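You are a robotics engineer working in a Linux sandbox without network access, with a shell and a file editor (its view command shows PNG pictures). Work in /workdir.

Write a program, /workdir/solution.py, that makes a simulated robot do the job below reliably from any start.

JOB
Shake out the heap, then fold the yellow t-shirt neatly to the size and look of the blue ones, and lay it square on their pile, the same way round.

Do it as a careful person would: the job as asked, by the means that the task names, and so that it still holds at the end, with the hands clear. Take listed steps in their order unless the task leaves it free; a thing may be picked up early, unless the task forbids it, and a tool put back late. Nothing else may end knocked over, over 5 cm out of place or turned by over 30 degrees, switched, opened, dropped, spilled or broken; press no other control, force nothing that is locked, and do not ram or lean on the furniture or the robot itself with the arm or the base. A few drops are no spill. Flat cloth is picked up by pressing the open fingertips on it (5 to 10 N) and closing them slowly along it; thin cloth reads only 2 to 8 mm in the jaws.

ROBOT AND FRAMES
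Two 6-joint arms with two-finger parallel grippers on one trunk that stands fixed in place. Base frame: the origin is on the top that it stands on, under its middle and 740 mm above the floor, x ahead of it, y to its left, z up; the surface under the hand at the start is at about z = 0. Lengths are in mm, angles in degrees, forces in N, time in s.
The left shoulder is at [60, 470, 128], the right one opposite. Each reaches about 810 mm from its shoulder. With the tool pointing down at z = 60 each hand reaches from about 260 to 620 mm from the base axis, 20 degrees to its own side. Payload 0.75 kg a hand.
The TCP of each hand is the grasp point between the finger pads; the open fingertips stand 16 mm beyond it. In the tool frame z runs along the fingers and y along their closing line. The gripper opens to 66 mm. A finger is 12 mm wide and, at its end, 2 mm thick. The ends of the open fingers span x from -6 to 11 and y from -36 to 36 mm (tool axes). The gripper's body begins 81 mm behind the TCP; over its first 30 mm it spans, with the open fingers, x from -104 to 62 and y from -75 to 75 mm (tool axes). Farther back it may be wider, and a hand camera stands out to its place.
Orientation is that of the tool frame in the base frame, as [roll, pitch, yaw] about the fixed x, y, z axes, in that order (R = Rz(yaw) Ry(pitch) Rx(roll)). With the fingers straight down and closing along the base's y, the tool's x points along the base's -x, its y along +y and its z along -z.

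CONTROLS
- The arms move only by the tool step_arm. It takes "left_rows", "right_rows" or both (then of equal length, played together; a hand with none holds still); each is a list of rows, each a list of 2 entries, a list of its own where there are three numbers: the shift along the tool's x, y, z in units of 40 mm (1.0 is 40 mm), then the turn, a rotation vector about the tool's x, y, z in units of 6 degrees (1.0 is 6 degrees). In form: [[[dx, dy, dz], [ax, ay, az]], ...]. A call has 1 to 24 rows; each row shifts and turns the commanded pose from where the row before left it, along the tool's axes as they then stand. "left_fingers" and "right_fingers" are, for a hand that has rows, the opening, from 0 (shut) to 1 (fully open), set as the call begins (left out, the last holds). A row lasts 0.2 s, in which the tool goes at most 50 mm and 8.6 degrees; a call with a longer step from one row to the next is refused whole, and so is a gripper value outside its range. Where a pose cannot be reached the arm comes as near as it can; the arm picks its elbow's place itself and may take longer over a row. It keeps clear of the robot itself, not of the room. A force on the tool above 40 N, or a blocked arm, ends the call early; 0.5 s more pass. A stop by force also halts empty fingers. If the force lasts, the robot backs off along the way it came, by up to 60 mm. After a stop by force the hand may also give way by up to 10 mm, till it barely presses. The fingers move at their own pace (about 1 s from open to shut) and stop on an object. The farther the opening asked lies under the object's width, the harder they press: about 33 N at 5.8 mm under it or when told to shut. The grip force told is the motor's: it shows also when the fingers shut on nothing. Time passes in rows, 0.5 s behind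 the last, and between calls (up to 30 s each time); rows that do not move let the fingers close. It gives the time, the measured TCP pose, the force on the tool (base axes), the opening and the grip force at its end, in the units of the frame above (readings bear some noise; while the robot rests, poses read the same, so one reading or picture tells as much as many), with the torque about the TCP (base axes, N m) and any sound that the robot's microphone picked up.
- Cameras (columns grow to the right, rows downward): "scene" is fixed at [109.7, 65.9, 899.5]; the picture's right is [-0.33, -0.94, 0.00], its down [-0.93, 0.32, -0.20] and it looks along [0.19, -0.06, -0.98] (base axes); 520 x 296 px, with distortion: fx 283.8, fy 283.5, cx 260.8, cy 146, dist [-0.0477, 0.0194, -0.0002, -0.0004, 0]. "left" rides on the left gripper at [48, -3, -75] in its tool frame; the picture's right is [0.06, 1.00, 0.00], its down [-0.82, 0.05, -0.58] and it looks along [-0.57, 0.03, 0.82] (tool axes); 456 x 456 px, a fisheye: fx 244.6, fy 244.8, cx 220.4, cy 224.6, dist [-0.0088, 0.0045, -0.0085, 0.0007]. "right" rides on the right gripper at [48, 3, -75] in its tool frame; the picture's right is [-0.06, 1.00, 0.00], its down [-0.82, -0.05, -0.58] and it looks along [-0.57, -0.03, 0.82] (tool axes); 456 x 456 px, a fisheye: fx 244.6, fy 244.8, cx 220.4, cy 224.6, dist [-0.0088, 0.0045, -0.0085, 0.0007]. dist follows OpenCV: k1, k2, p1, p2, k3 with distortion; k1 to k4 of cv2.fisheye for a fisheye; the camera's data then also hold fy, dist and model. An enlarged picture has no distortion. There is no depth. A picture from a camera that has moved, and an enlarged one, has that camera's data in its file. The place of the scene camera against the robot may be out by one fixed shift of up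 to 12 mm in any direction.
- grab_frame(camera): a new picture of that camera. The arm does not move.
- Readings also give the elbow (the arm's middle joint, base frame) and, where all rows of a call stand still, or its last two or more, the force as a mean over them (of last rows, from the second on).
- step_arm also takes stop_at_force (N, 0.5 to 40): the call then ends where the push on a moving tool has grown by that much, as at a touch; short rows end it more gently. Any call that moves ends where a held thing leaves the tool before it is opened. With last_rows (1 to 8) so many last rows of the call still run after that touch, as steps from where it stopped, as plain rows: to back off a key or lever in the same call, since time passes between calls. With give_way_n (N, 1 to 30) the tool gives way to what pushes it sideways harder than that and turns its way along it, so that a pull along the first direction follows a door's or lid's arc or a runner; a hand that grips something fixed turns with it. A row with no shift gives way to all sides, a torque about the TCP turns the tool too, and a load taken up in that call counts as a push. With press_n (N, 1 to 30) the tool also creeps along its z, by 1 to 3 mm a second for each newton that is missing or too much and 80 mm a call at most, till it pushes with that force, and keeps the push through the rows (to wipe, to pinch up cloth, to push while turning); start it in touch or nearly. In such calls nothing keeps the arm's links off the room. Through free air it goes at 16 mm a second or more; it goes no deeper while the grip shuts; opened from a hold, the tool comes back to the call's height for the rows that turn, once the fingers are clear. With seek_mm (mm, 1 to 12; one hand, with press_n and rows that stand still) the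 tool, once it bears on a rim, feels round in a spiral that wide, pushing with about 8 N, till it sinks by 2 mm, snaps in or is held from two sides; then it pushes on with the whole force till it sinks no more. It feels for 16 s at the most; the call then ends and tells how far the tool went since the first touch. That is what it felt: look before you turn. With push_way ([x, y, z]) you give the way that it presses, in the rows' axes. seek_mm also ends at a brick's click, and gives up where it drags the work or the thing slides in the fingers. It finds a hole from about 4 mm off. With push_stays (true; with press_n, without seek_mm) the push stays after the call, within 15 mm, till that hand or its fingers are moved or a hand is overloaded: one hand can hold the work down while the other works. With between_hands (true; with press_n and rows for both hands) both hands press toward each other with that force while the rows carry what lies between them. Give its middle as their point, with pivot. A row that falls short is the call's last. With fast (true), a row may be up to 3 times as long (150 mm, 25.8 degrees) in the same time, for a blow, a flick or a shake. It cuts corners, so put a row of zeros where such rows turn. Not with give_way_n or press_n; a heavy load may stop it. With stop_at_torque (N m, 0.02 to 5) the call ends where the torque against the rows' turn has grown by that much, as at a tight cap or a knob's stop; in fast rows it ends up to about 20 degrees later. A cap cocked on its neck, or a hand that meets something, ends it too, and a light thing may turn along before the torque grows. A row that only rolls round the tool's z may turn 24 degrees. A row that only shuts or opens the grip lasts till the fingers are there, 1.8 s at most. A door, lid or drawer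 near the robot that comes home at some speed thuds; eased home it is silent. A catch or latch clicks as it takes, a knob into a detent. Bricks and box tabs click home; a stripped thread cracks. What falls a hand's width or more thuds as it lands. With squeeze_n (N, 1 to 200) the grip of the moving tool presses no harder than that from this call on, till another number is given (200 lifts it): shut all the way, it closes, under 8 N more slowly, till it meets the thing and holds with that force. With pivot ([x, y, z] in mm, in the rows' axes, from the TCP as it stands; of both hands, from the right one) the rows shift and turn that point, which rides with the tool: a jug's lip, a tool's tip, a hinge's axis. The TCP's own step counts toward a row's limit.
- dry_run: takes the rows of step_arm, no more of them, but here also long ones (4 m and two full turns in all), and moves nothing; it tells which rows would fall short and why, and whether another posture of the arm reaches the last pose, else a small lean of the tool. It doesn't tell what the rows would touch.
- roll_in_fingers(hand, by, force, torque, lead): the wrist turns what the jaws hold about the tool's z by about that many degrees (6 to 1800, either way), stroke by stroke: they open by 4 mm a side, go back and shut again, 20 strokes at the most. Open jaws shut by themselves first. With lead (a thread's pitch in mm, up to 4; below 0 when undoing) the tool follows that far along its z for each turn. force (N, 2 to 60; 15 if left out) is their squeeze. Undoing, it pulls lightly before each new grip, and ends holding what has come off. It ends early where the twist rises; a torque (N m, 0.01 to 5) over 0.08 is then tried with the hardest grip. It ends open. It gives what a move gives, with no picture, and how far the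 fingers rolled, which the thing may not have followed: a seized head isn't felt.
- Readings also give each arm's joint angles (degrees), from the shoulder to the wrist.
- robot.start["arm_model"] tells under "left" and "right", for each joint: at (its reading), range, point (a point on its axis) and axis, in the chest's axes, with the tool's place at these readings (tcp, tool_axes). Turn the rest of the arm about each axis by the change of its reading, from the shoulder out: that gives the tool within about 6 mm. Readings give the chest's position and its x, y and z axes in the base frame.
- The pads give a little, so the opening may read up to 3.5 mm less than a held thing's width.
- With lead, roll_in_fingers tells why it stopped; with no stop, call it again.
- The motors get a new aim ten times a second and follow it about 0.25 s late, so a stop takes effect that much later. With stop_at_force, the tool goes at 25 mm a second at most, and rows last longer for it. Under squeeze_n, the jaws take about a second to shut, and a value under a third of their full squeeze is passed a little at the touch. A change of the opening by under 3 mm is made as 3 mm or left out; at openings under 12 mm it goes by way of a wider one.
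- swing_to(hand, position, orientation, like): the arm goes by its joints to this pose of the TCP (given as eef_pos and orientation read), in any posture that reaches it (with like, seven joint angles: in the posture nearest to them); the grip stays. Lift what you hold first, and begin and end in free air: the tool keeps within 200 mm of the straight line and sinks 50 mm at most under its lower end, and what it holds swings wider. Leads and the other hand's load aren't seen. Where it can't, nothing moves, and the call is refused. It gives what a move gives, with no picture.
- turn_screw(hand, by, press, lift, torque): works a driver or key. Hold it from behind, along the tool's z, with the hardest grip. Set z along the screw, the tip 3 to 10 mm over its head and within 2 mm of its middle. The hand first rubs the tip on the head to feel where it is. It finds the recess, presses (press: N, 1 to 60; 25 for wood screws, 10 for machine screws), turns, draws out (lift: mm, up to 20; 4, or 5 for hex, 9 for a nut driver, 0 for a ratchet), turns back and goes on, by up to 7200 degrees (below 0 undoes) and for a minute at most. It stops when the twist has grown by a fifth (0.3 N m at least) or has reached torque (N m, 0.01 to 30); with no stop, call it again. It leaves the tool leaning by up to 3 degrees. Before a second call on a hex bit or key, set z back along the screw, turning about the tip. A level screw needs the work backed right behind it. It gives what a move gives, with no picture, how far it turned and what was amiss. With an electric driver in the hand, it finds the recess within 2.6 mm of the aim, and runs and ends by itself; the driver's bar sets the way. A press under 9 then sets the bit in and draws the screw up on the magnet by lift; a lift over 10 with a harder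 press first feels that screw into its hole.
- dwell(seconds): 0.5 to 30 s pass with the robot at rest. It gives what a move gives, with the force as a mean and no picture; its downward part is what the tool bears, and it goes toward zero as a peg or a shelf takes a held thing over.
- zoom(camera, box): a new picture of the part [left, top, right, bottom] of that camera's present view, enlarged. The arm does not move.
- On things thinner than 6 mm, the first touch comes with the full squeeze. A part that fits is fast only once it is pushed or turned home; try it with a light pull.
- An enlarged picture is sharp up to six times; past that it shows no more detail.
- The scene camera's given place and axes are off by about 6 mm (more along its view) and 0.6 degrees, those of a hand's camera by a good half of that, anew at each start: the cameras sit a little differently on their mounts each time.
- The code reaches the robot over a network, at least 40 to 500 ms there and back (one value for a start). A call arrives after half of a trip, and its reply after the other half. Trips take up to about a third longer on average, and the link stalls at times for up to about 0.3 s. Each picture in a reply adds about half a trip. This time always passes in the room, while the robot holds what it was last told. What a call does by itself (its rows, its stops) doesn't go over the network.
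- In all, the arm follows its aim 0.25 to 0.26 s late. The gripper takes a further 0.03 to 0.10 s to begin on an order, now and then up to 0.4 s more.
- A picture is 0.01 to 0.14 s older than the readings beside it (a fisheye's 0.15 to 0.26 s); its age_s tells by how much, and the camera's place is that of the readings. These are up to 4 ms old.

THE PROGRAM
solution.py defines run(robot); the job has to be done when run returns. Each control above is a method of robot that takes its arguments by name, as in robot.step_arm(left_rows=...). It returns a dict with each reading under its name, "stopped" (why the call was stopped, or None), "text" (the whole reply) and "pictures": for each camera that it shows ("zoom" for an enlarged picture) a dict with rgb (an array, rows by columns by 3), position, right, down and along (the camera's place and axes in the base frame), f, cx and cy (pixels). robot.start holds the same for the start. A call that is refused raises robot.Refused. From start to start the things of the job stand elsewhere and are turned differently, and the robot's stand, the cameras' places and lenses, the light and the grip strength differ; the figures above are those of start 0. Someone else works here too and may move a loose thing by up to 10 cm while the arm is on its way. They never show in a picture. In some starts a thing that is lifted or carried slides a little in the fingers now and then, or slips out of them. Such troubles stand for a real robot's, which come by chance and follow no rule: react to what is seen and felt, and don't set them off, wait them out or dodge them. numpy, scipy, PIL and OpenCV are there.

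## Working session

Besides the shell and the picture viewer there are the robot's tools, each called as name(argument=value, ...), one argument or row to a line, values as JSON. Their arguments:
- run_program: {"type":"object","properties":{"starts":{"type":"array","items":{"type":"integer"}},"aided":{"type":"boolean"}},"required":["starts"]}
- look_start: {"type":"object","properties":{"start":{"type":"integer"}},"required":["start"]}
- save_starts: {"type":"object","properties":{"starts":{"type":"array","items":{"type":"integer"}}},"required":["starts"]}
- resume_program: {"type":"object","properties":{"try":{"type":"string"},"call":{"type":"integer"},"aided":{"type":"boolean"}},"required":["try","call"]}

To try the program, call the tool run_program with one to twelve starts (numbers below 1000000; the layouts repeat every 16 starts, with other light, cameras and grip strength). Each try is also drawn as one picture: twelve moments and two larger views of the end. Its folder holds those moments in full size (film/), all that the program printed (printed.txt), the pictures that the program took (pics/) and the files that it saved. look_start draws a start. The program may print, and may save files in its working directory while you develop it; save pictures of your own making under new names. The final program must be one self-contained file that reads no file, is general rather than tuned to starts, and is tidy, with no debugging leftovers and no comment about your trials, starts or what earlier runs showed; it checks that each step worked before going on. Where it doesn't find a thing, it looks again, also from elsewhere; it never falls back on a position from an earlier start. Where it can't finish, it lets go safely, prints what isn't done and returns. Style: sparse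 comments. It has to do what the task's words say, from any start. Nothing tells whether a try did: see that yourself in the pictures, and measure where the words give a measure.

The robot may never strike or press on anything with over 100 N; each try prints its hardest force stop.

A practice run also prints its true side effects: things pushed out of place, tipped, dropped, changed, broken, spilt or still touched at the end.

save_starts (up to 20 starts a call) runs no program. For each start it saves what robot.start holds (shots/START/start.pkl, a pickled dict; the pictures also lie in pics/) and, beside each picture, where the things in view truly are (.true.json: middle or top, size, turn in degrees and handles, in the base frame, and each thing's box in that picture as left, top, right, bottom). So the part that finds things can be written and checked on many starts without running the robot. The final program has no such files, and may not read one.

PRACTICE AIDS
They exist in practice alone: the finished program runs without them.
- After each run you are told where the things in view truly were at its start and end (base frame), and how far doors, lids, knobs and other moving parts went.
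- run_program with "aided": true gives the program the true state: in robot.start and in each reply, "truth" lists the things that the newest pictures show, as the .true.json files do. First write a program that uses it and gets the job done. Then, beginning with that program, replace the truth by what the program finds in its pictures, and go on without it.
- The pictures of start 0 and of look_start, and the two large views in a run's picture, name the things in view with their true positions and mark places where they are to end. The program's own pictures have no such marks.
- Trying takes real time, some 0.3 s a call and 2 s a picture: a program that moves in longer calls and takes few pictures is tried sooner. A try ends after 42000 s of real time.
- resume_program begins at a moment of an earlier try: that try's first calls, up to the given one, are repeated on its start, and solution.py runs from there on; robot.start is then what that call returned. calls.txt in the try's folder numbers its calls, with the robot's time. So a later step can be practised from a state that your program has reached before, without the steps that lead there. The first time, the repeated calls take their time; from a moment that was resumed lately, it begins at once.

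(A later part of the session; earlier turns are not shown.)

```bash
cd /workdir && python3 dev/vs.py 32 16,17,18,24 'strip|dragged|half|laid|grip' 260 : r && for s in 16 17; do echo "=== $s"; grep -v '^  \[' runs/032_start$s/log.txt | cut -c1-260 | tail -45; done
```

```text
(1572, 1940, 3)
=== 16
    truth {'own_corners': [[315, 22, 5], [237, 169, 28], [446, 447, 18], [231, 138, 1]], 'neck': [407, 305, 2], 'lies_open': 0.38, 'top_z': 42, 'corners': [[446, 447, 18], [395, 480, 28], [201, 149, 7], [306, 16, 10]]}
<v29> sight right [301.  37.] [-13.82334367  10.24281064] 0.994 [-11.7   7.    2.3]
<v30> lie [168. 102. 221.  41.  63.] 0.945 False False
    truth {'own_corners': [[108, -141, 4], [264, 14, 2], [173, 273, 31], [418, -1, 6]], 'neck': [317, 241, 2], 'lies_open': 0.67, 'top_z': 33, 'corners': [[364, 213, 2], [149, 328, 12], [88, -130, 2], [417, -13, 5]]}
<v31> lay [380. 103.] [ 105. -127.] 358
<v32> sight left [380. 103.] [-9.88162344 -2.52061863] 0.997 [-10.3   1.6   1.7]
<v33> sight right [ 105. -127.] [-0.06979899 -1.99878165] 0.994 [ 2.1 -3.3  2. ]
<v34> lie [232. -21. 267. 357. 126.] 0.97 True True
    truth {'own_corners': [[109, -226, 11], [366, -244, 3], [483, 84, 5], [222, 101, 11]], 'neck': [245, 186, 2], 'lies_open': 0.85, 'top_z': 26, 'corners': [[483, 84, 5], [118, 160, 15], [90, -232, 8], [372, -245, 11]]}
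<v35> lay [335. 157.] [ 310. -218.] 375
<v36> sight left [335. 157.] [-6.40392314  5.56684546] 0.993 [-0.4  4.1  0.6]
<v37> sight right [ 309. -237.] [4.03429559 1.92988576] 0.999 [ 2.1 -1.3  2.1]
<v38> lie [225.   0. 272.  -1.  83.] 0.958 True False
    truth {'own_corners': [[365, -218, 2], [204, -215, 8], [299, 134, 13], [460, 121, 6]], 'neck': [217, 202, 2], 'lies_open': 0.73, 'top_z': 25, 'corners': [[386, -216, 5], [460, 121, 6], [138, 194, 13], [134, -213, 9]]}
<v39> sight left [439. 133.] [-0.13959799  3.99756331] 0.963 [ 6.  -1.5  0.6]
<v40> sight right [ 383. -191.] [-2.  0.] 0.991 [-1.9 -3.2  2.1]
<v41> lie [224.  -2. 271.   0.  79.] 0.962 True False
    truth {'own_corners': [[358, -220, 2], [209, -218, 8], [299, 132, 13], [460, 120, 2]], 'neck': [218, 201, 2], 'lies_open': 0.72, 'top_z': 25, 'corners': [[374, -219, 13], [460, 120, 2], [139, 194, 13], [138, -216, 9]]}
<v42> sight left [438. 129.] [0. 0.] 0.959 [ 6.2 -5.5  0.6]
<v43> sight right [ 376. -196.] [ 1.99969539 -0.03490481] 0.995 [ 0.1 -3.2  2.1]
<v44> strip 440 [190, 182, 182] 8.9
    truth {'own_corners': [[273, -217, 19], [211, -219, 8], [301, 131, 9], [211, 102, 20]], 'neck': [220, 201, 2], 'lies_open': 0.51, 'top_z': 43, 'corners': [[317, -222, 11], [323, 187, 6], [140, 194, 13], [140, -218, 9]]}
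<v45> sight left [319. 171.] [ 6.17361024 -9.89376251] 0.995 [ 6.2 -5.5  0.6]
<v46> sight right [141. 170.] [-2.  4.] 0.993 [-1.9 -3.2  2.1]
<v49> dragged [264.  -7.] [254. 226.] -88 155
    truth {'own_corners': [[304, -4, 20], [246, -7, 8], [313, 220, 189], [249, 194, 163]], 'neck': [229, 238, 243], 'lies_open': 0.31, 'top_z': 260, 'corners': [[349, -10, 13], [344, 229, 224], [199, 256, 221], [173, -7, 7]]}
<v50> half 216 [199, 205] 4.8 87
    truth {'own_corners': [[309, -5, 12], [248, -7, 7], [259, 110, 20], [312, 63, 18]], 'neck': [273, 9, 7], 'lies_open': 0.27, 'top_z': 51, 'corners': [[355, -9, 10], [364, 179, 26], [177, 187, 11], [177, -8, 8]]}
<v51> pile [ 278. -378.] 1 0.883 1.0 [([268.0, -381.0, 10.0], 1.0)]
push 90 198 0
<v52> pile [ 289. -192.] -6 0.902 1.0 [([287.0, -188.0, 10.0], -5.0)]
push 180 30 6
<v53> pile [ 252. -182.] -4 0.906 1.0 [([251.0, -180.0, 10.0], -6.0)]
<v54> half 216 [199, 205] 4.6 87
    truth {'own_corners': [[309, -5, 12], [248, -7, 7], [259, 110, 20], [312, 63, 18]], 'neck': [273, 9, 7], 'lies_open': 0.27, 'top_z': 51, 'corners': [[355, -9, 10], [364, 179, 26], [177, 187, 11], [177, -8, 8]]}
<v55> sight left [184.   0.] [-4.82733389 11.69174271] 0.977 [-0.   4.4  0.6]
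<v56> sight right [341.   2.] [ 1.92898266 -2.06858065] 0.976 [ 0.1 -7.2  2.1]
    truth {'own_corners': [[374, -248, 272], [386, -168, 259], [367, -185, 149], [407, -218, 103]], 'neck': [405, -161, 218], 'lies_open': 0.12, 'top_z': 281, 'corners': [[458, -216, 70], [391, -91, 140], [344, -96, 115], [367, -282, 253]]}
    truth {'own_corners': [[203, -237, 110], [209, -162, 87], [294, -176, 37], [364, -211, 40]], 'neck': [264, -154, 62], 'lies_open': 0.24, 'top_z': 111, 'corners': [[413, -132, 13], [218, -81, 68], [199, -271, 103], [423, -196, 31]]}
ends {'left': array([ 3., -2., 14.]), 'right': array([ 1., -1.,  2.])} {'left': array([-65.,  80.]), 'right': array([-56., -79.])} 177
<v59> laid [ 11.  16.  80. -13.  28.  51.] 5.7 6.2 [([251.0, -180.0, 10.0], -6.0)]
    truth {'own_corners': [[174, -242, 33], [174, -168, 29], [287, -178, 38], [361, -211, 42]], 'neck': [258, -157, 57], 'lies_open': 0.28, 'top_z': 76, 'corners': [[420, -194, 34], [408, -130, 16], [174, -94, 27], [174, -274, 38]]}
<v60> pile [ 261. -171.] 9 0.82 1.0 [([251.0, -180.0, 10.0], -6.0)]
push 270 210 -6
<v61> pile [ 293. -375.] 8 0.817 1.0 [([276.0, -390.0, 10.0], 3.0)]
=== 17
<v48> sight right [251. 103.] [-3.96448597  2.06950502] 0.995 [-30.2  -7.5   3.1]
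<v49> lie [ 71.  79. 248.  38.  10.] 0.706 False False
    truth {'own_corners': [[282, 55, 2], [134, -117, 2], [139, -87, 1], [-17, 260, 13]], 'neck': [140, 145, 2], 'lies_open': 0.41, 'top_z': 41, 'corners': [[311, 91, 3], [16, 286, 12], [-22, 251, 9], [101, -137, 15]]}
<v50> sight left [ 69. 247.] [-9.99847695 -0.17452406] 0.989 [-29.2 -10.    2.8]
<v51> rope [333. 148.] 330
    truth {'own_corners': [[258, 291, 2], [348, 130, 2], [239, 155, 10], [343, 423, 48]], 'neck': [327, 393, 19], 'lies_open': 0.29, 'top_z': 62, 'corners': [[414, 455, 40], [333, 466, 46], [244, 145, 7], [365, 114, 2]]}
<v52> lie [427. 323.  81.   0.  -0.] 0.687 False False
    truth {'own_corners': [[258, 291, 1], [348, 130, 2], [238, 154, 9], [329, 443, 30]], 'neck': [324, 391, 14], 'lies_open': 0.3, 'top_z': 58, 'corners': [[403, 465, 55], [328, 478, 21], [243, 144, 6], [365, 114, 2]]}
<v53> sight left [388. 148.] [9.88162344 2.52061863] 0.973 [-19.2  -9.8   3.9]
<v54> rope [249.  79.] 426
    truth {'own_corners': [[371, 207, 2], [381, 460, 41], [168, 265, 9], [219, 51, 2]], 'neck': [207, 164, 11], 'lies_open': 0.39, 'top_z': 56, 'corners': [[417, 449, 36], [367, 469, 41], [204, 61, 13], [269, 46, 27]]}
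<v55> sight right [249.  79.] [3.99756331 0.13959799] 0.992 [-26.2  -9.6   4.8]
<v56> lie [175. 111. 139. 130.  48.] 0.888 False False
    truth {'own_corners': [[306, 107, 25], [115, 291, 25], [394, 208, 5], [70, -146, 1]], 'neck': [303, -39, 2], 'lies_open': 0.62, 'top_z': 43, 'corners': [[390, 219, 6], [101, 306, 19], [57, -148, 4], [276, -88, 2]]}
<v57> sight left [397. 171.] [0. 0.] 0.993 [-29.1 -12.3   2.8]
<v58> rope [222.  70.] 442
    truth {'own_corners': [[197, 37, 11], [285, 157, 26], [435, 454, 17], [145, 126, 17]], 'neck': [343, 285, 19], 'lies_open': 0.37, 'top_z': 44, 'corners': [[435, 466, 7], [370, 465, 29], [139, 131, 14], [197, 37, 11]]}
<v59> sight right [222.  70.] [-1.99969539  0.03490481] 0.995 [-30.2  -9.7   5.4]
<v60> lie [175. 115. 220.  42.  44.] 0.928 False False
    truth {'own_corners': [[91, -156, 4], [288, 20, 6], [156, 248, 35], [399, -10, 6]], 'neck': [301, 238, 2], 'lies_open': 0.6, 'top_z': 46, 'corners': [[348, 207, 2], [136, 308, 12], [82, -151, 6], [396, -21, 7]]}
<v61> lay [388. 111.] [ 113. -125.] 362
<v62> sight left [388. 111.] [ 0.31401574 -5.99177721] 0.998 [-29.1 -12.3   2.8]
<v63> sight right [ 113. -125.] [2. 0.] 0.998 [-28.2  -9.8   5.5]
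<v64> lie [245. -20. 270.  -3. 131.] 0.957 True True
    truth {'own_corners': [[99, -252, 8], [364, -248, 4], [468, 90, 4], [196, 88, 11]], 'neck': [216, 174, 2], 'lies_open': 0.87, 'top_z': 22, 'corners': [[468, 90, 4], [93, 147, 10], [83, -252, 2], [373, -250, 8]]}
<v65> lay [338. 167.] [ 333. -216.] 382
<v66> sight left [338. 167.] [-8.1983801   3.57583049] 0.992 [-29.4  -6.4   2.7]
<v67> sight right [ 333. -235.] [ 2.06858065 -1.92898266] 0.999 [-30.2  -9.8   5.3]
<v68> lie [220. -18. 268. 361.  84.] 0.964 True False
    truth {'own_corners': [[316, -250, 2], [175, -233, 6], [268, 108, 10], [439, 79, 3]], 'neck': [201, 172, 2], 'lies_open': 0.71, 'top_z': 29, 'corners': [[439, 79, 3], [115, 168, 9], [121, -240, 18], [340, -252, 2]]}
<v69> sight left [441. 104.] [ 6.09644912 -1.68324333] 0.991 [-21.2  -9.9   2.7]
<v70> sight right [ 362. -218.] [-7.77969245 -4.41320579] 0.994 [-32.3  -7.8   5.3]
<v71> strip 437 [192, 192, 178] 3.2
    truth {'own_corners': [[256, -245, 14], [178, -236, 6], [269, 108, 8], [170, 67, 20]], 'neck': [201, 171, 2], 'lies_open': 0.52, 'top_z': 38, 'corners': [[285, -251, 2], [296, 157, 3], [115, 168, 9], [123, -241, 18]]}
<v72> sight left [317. 152.] [-1.99969539 -0.03490481] 0.987 [-27.3  -8.2   2.7]
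<v73> sight right [140. 153.] [5.57308956 8.30305202] 0.995 [-24.5  -3.4   5.3]
<v74> strip 441 [188, 193, 178] 3.3
    truth {'own_corners': [[255, -244, 13], [178, -235, 7], [264, 108, 10], [171, 74, 17]], 'neck': [202, 172, 2], 'lies_open': 0.51, 'top_z': 38, 'corners': [[285, -251, 2], [271, 165, 7], [114, 168, 5], [122, -239, 18]]}
<v75> sight left [305. 156.] [1.89258716 2.10193098] 0.989 [-25.3  -8.2   2.7]
<v76> sight right [139. 155.] [2. 4.] 0.999 [-30.1 -11.7   5.3]
<v79> dragged [277. -20.] [253. 226.] -86 141
    truth {'own_corners': [[304, -27, 11], [227, -17, 8], [288, 205, 187], [214, 184, 144]], 'neck': [217, 249, 235], 'lies_open': 0.33, 'top_z': 249, 'corners': [[334, -35, 3], [316, 216, 221], [177, 251, 232], [170, -17, 19]]}
<v80> half 208 [224, 222] 3.0 90
    truth {'own_corners': [[320, -29, 15], [228, -17, 7], [215, 94, 9], [287, 43, 5]], 'neck': [241, 8, 6], 'lies_open': 0.29, 'top_z': 56, 'corners': [[367, 161, 9], [168, 169, 18], [180, -25, 35], [340, -35, 13]]}
SETBACK the shirt is not folded in half neatly
```

View /workdir/tmp/m.png

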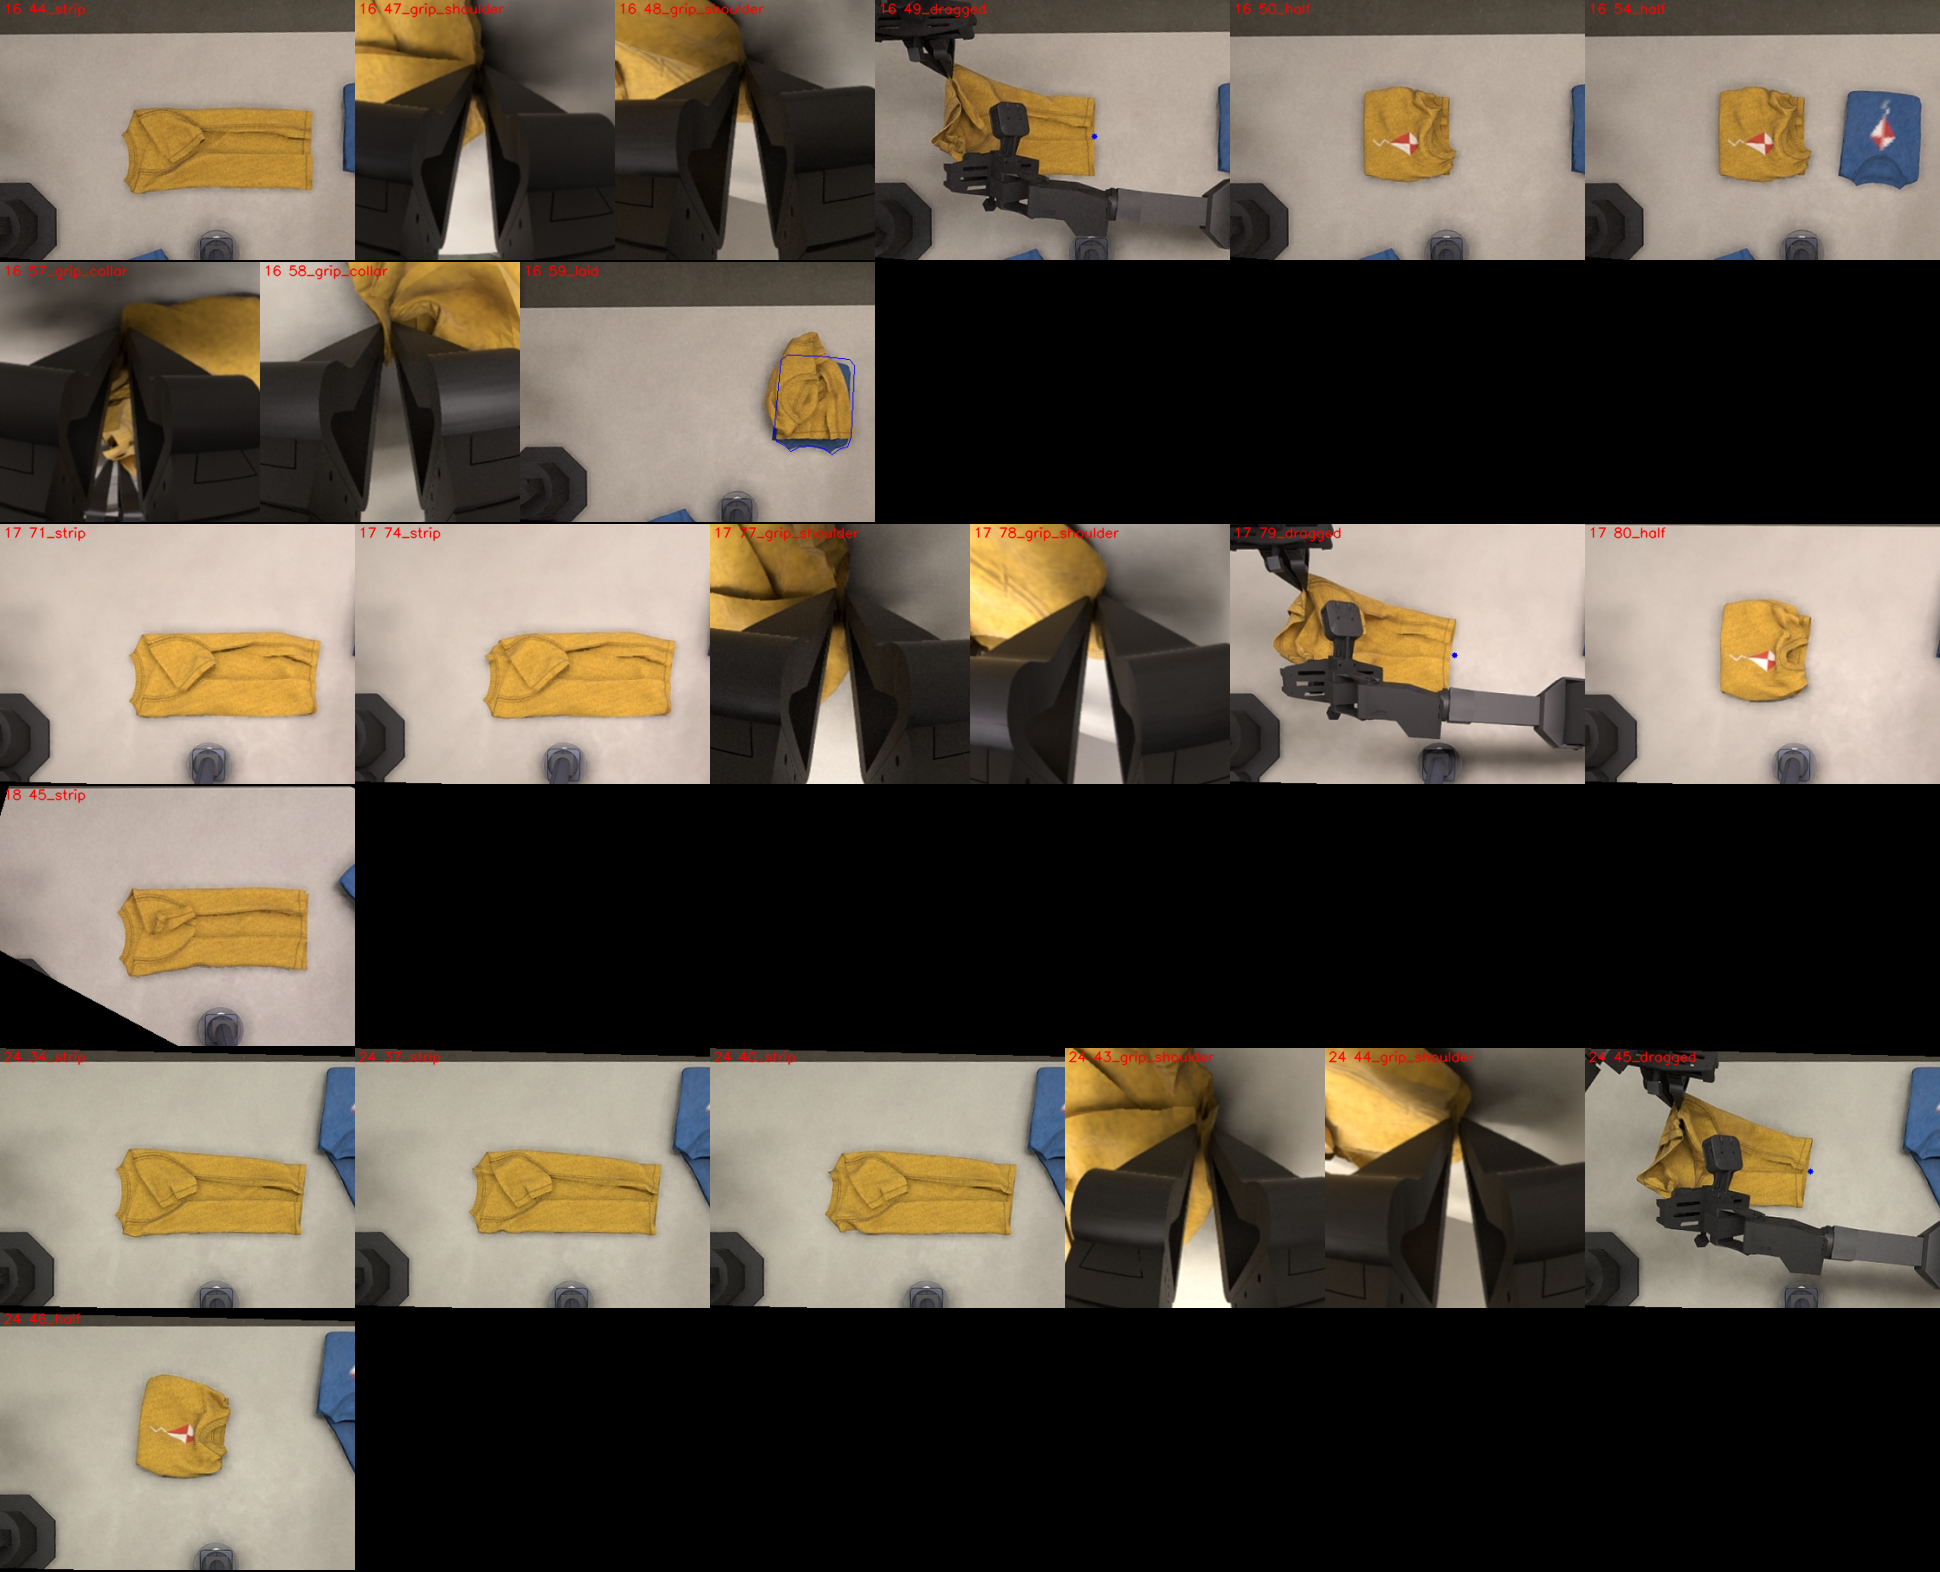

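```bash
cd /workdir && cat src_v2/f_fold.py src_v2/g_stack.py src_v2/h_job.py; sed -n '/def lay_by_side/,$p' src_v2/e_open.py
```

```text
# ---------------------------------------------------------------- folding

# The strip tapers, so that its sides overlap at the hem and stay tucked in.
STRIP_WIDTHS = ((70, 192.0), (400, 145.0))
COLLAR_LINE = 190.0


class Folder(Opener):
    """Folds the face-down shirt into a packet."""

    def fold_far_side(self):
        """Turn the far sleeve and side onto the back; gives the outline that the strip should have."""
        arms, lie = self.arms, self.open_out()
        out, down = lie.across * lie.far, lie.down
        line = []
        for depth, width in STRIP_WIDTHS:
            middle = lie.place((0, depth))
            line.append(middle + out * np.clip(width - distance(middle, self.edge_along(middle, -out)), 56, 108))
        normal = along(heading(line[1] - line[0]) + 90)

        cuff, sleeve = 0.79 * down - 0.61 * out, 0.61 * down + 0.79 * out
        tip = self.inside(lie.place(SLEEVE_TIP * (lie.far, 1)), 0)
        places = {"left": self.edge_along(tip - 24 * sleeve + 20 * cuff, -cuff) + 2 * cuff,
                  "right": self.edge_along(lie.place((lie.far * 100, 420)), out) - 2 * out}
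        shifts = {"left": 14 * cuff, "right": -14 * out}
        self.pinch({h: (places[h], heading(shifts[h]) + 90) for h in HANDS}, 0.45, shifts=shifts)

        ways = {}
        for hand, slack in (("left", 20), ("right", 12)):
            start, across = arms.tip(hand)[:2], 2 * (places[hand] + shifts[hand] - line[0]) @ normal - slack
            end = places[hand] + shifts[hand] - normal * across
            ways[hand] = [(*start + (end - start) * k, 16 + 0.425 * across * z)
                          for k, z in ((0.1, 0.5), (0.35, 1), (0.62, 1), (0.87, 0.52), (1, 0))]
        arms.move(ways, {"left": arms.yaw["left"] - 104, "right": arms.yaw["right"]}, pace=36)
        self.release({"left": -25 * (0.79 * down + 0.61 * out), "right": -25 * out}, 0.35)
        arms.park()
        body = lie.parts()[0]
        return clip_polygon(body, (body - line[0]) @ normal)

    def fold_hem(self, outline):
        """Draw the strip into the right hand's reach and turn its hem up to the collar."""
        arms = self.arms
        self.look()
        strip = Band(self.complete([outline]), np.array([0.0, -1.0]))
        log("strip", round(strip.length()), [round(strip.width(t)) for t in (70, 220, 400)], round(strip.bulge(), 1), view=self.scene); self.robot.tell()
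        if strip.length() < 415 or strip.bulge() > 15 or any(abs(strip.width(d) + 5 - w) > 18 for d, w in STRIP_WIDTHS):
            raise Setback("the sides are not folded neatly")

        down = strip.way
        self.clamp({"right": self.edge_along(strip.middle(390), down)}, -down,
                   {"right": wrap(heading(down) + 90) + 180}, {"right": -12 * down}, 30, 0, 3)
        start = arms.tip("right")[:2]
        top = np.array([max(start[0], 275), start[1] + 62 - max(strip.middle(16)[1] - COLLAR_LINE, 20)])
        arms.move({"right": [(*start + (top - start) * k, z) for k, z in ((0.2, 60), (0.5, 120), (1, 180))]}, pace=30)

        points = self.look()
        chest = Band(points[points @ down < np.min(points @ down) + 220], down).middle(70)
        down = unit(top - chest)
        target = self.edge_along(chest, -down) + 20 * down
        log("dragged", target.round(), round(heading(down)), view=self.scene, marks=[target])
        arms.move({"right": [(*top + (target - top) * k, z)
                             for k, z in ((0.3, 175), (0.55, 150), (0.8, 95), (0.95, 48), (1, 22))]},
                  {"right": arms.yaw["right"] + wrap(heading(down) - heading(strip.way))}, leans=UPRIGHT, pace=30)
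        self.release({"right": -26 * down}, 0.4)
        arms.park()

    def packet(self):
        packet = Band(self.look(), np.array([0.0, -1.0]))
        log("half", round(packet.length()), [round(packet.width(t)) for t in (70, packet.length() - 40)], round(packet.bulge(), 1), round(heading(packet.way)), view=self.scene); self.robot.tell()
        if abs(packet.length() - 226) > 20 or not 150 < packet.width(packet.length() - 40) < 200:
            raise Setback("the hem is not folded up neatly")
        return packet


# ---------------------------------------------------------------- stacking

SPLAY = 27.0
PACKET_TOP = PILE_HEIGHT + 12


def reach_fault(pile, corners):
    """How far the pile is from where both hands reach over it, clear of the mast and of the packet's corners."""
    far, near = pile.place((95, 60)), pile.place((-105, 60))
    excess = (distance(far, SHOULDER["left"]) - 660, distance(near, SHOULDER["left"]) - 660,
              145 - (near + 98 * pile.side)[0], PILE_WIDTH / 2 + 50 - pile.locate(corners)[:, 1].min(),
              pile.middle[0] - 335, 2 * (abs(pile.angle - 5) - 15))
    return np.linalg.norm(np.maximum(excess, 0)) / 22


def place_fault(pile, home):
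    return np.linalg.norm([*pile.middle - home.middle, 2.2 * wrap(pile.angle - home.angle)]) / 27


class Stacker(Folder):
    """Slides the pile to where both hands reach it, lays the packet on it and slides it back."""

    home = pile = None

    def find_pile(self, covered=False):
        def fit(view):
            if covered:
                pile = fit_pile(view, view.blue() | view.yellow(), PILE_HEIGHT + 22, self.pile.angle + np.r_[-40, 0, 40])
            else:
                pile = fit_pile(view, view.blue(), PILE_HEIGHT, range(0, 360, 45))
            log("pile", pile.middle.round(), round(pile.angle), round(pile.fit, 3), round(pile.share_seen, 2), self.robot.blues(), view=view, marks=[pile.place(PILE_OUTLINE)])
            return pile

        pile = fit(self.scene_view(PILE_AREA, 34.0))
        for place in ((370, -380), (400, -250)):
            if pile.fit < 0.8 or pile.share_seen < 0.6:
                pile = fit(self.wide_view("right", place, PILE_AREA, 34.0))
        if pile.fit < 0.7:
            raise Setback("the pile of blue shirts is not in sight")
        self.pile = pile
        return pile

    def push_pile(self, pile, way, length, turn):
        """Slide the pile along an arc with the right hand's open fingertips against its lowest shirt."""
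        arms = self.arms
        touch = np.radians(turn) / length * 86 ** 2 * along(way - 90) - PUSH_REACH[way] * along(way)
        track = [pile.pushed(way, length * k, turn * k).place(touch) for k in np.linspace(0, 1, 7)]
        first, last = along(pile.angle + way), along(pile.angle + way + turn)
        start = track[0] - 38 * first
        yaw = free_yaw("right", track[3], heading(-first - last)) - turn / 2
        log("push", way, length, round(turn))
        arms.move({"right": [(*start, 140), (*start, 100)]}, {"right": yaw}, 1.0, leans={"right": first * 28})
        self.check_pile(pile)
        arms.move({"right": [(*start, 9), (*track[0] - 10 * first, 6)]}, pace=30)
        arms.move({"right": [(*place, 6) for place in track[1:]]}, {"right": yaw + turn}, leans={"right": last * 28},
                  pace=24)
        arms.move({"right": [(*track[-1] - 18 * last, 10), (*track[-1] - 34 * last, 140)]})
        arms.park()

    def check_pile(self, pile):
        view = self.scene_view(PILE_AREA, 34.0)
        if has_moved(ndimage.binary_dilation(pile.silhouette(view, PILE_HEIGHT), iterations=7), view.blue()):
            raise Miss("the pile has been moved")

    def shift_pile(self, fault, covered=False):
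        """Push the pile until its fault is small; gives its pose."""
        for _ in range(6):
            pile = self.find_pile(covered)
            if fault(pile) < 1:
                return pile
            first = self.home is None
            self.home = self.home or pile
            try:
                self.push_pile(pile, *pile.best_push(fault))
            except Setback as trouble:
                print("Pushing again:", trouble); log("SETBACK", trouble)
                if first and isinstance(trouble, Miss):
                    self.home = None
                self.let_go()
        raise Setback("the pile cannot be slid into place")

    def return_pile(self, covered):
        if self.home:
            self.shift_pile(lambda pile: place_fault(pile, self.home), covered)
            self.home = None

    def stack(self):
        """Turn the packet face up onto the pile; gives the pile's pose."""
        packet = self.packet()
        corners = packet.sides(packet.length() - 20) + 20 * packet.way
        pile = self.shift_pile(lambda p: reach_fault(p, corners))
        packet = self.packet()
        self.carry(packet, heading(-packet.way), 0, pile, (0, 0))
        return pile

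    def carry(self, packet, first, floor, pile, correction):
        """Lift the packet by the corners of its fold, facing one way at first, and draw it onto the pile."""
        arms, down, length = self.arms, packet.way, packet.length()
        middle, half = packet.middle(length - 40), packet.width(length - 40) / 2 - 20
        last = first + wrap(pile.angle - first)

        def splay(angle, tilt=0.0):
            return {h: along(angle - 90 * sign) * SPLAY - down * tilt for h, sign in SIDES.items()}

        def both(stations):
            return {h: [(*place + along(angle + 90) * sign * half, z) for place, angle, z in stations]
                    for h, sign in SIDES.items()}

        edges = {h: self.edge_along(way[0][:2], down) for h, way in both([(middle, first, 0)]).items()}
        self.clamp(edges, -down, dict.fromkeys(HANDS, first - 90), splay(first, 12), 32, floor, 8)
        snap(self, HANDS, "fold")
        held, hang = np.mean([arms.tip(h)[:2] for h in HANDS], axis=0), length - 22
        high, end = PILE_HEIGHT + hang + 26, np.array([length / 2 - 13, 0]) + correction
        arms.move(both([(held - down * k, first, z) for k, z in ((5, floor + 60), (25, floor + 0.7 * hang), (55, high))]),
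                  leans=splay(first), pace=36)
        start, above = held - down * 55, pile.place(end - (hang + 2, 0))
        arms.move(both([(start + (above - start) * k, first + (last - first) * k, high)
                        for k in np.linspace(0.2, 1, 5)]), dict.fromkeys(HANDS, last - 90),
                  leans=splay(last), pace=36, rest=3)
        self.check_hold(HANDS)
        self.check_pile(pile); self.robot.tell()
        arms.move(both([(pile.place(end - (hang * k, 0)), last, PILE_HEIGHT + 8 + hang * z)
                        for k, z in ((0.98, 0.97), (0.79, 0.92), (0.56, 0.78), (0.29, 0.52), (0.07, 0.2), (0, 0.03))]),
                  pace=26)
        self.release(dict.fromkeys(HANDS, 26 * pile.ahead), 0.45)
        arms.move({h: [arms.tip(h, True) + (-40, 90 * sign, 60)] for h, sign in SIDES.items()})
        arms.park()


# ---------------------------------------------------------------- the job

ROUNDS = 1


class Job(Stacker):
    def misfit(self, pile):
        """The largest distance of an edge of the laid shirt from the pile's, and how far anything sticks out."""
        shirt = Band(self.look(PACKET_TOP), pile.ahead)
        depths = pile.locate(shirt.points)[:, 0]
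        sides = np.array([pile.locate(shirt.sides(depth))[:, 1] for depth in (70, shirt.length() - 30)])
        errors = np.r_[(sides - np.array([-1, 1]) * (PILE_WIDTH / 2 - 3)).ravel(), depths.min() + 114, depths.max() - 112]
        log("laid", errors.round(), round(shirt.bulge(), 1), round(wrap(heading(shirt.way) - pile.angle), 1), self.robot.blues(), view=self.scene, marks=[pile.place(PILE_OUTLINE)]); self.robot.tell()
        return np.abs(errors).max(), shirt.bulge()

    def attempt(self):
        pile = self.find_pile()
        self.hem_line = np.clip(pile.place(PILE_OUTLINE)[:, 1].max() + 48, -170, -95)
        outline = self.persist(self.fold_far_side)
        self.persist(lambda: self.fold_hem(outline))
        pile = self.persist(self.stack)
        self.misfit(pile)
        self.return_pile(True)

    def do(self):
        self.arms.park()
        for _ in range(ROUNDS):
            try:
                return self.attempt()
            except Setback as trouble:
                print("Starting over:", trouble); log("SETBACK", trouble)
                self.let_go()
```

```bash
cd /workdir && python3 dev/vs.py 30 all 'strip|drag|half|laid' 170 : r
```

```text
(1720, 1624, 3)
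```

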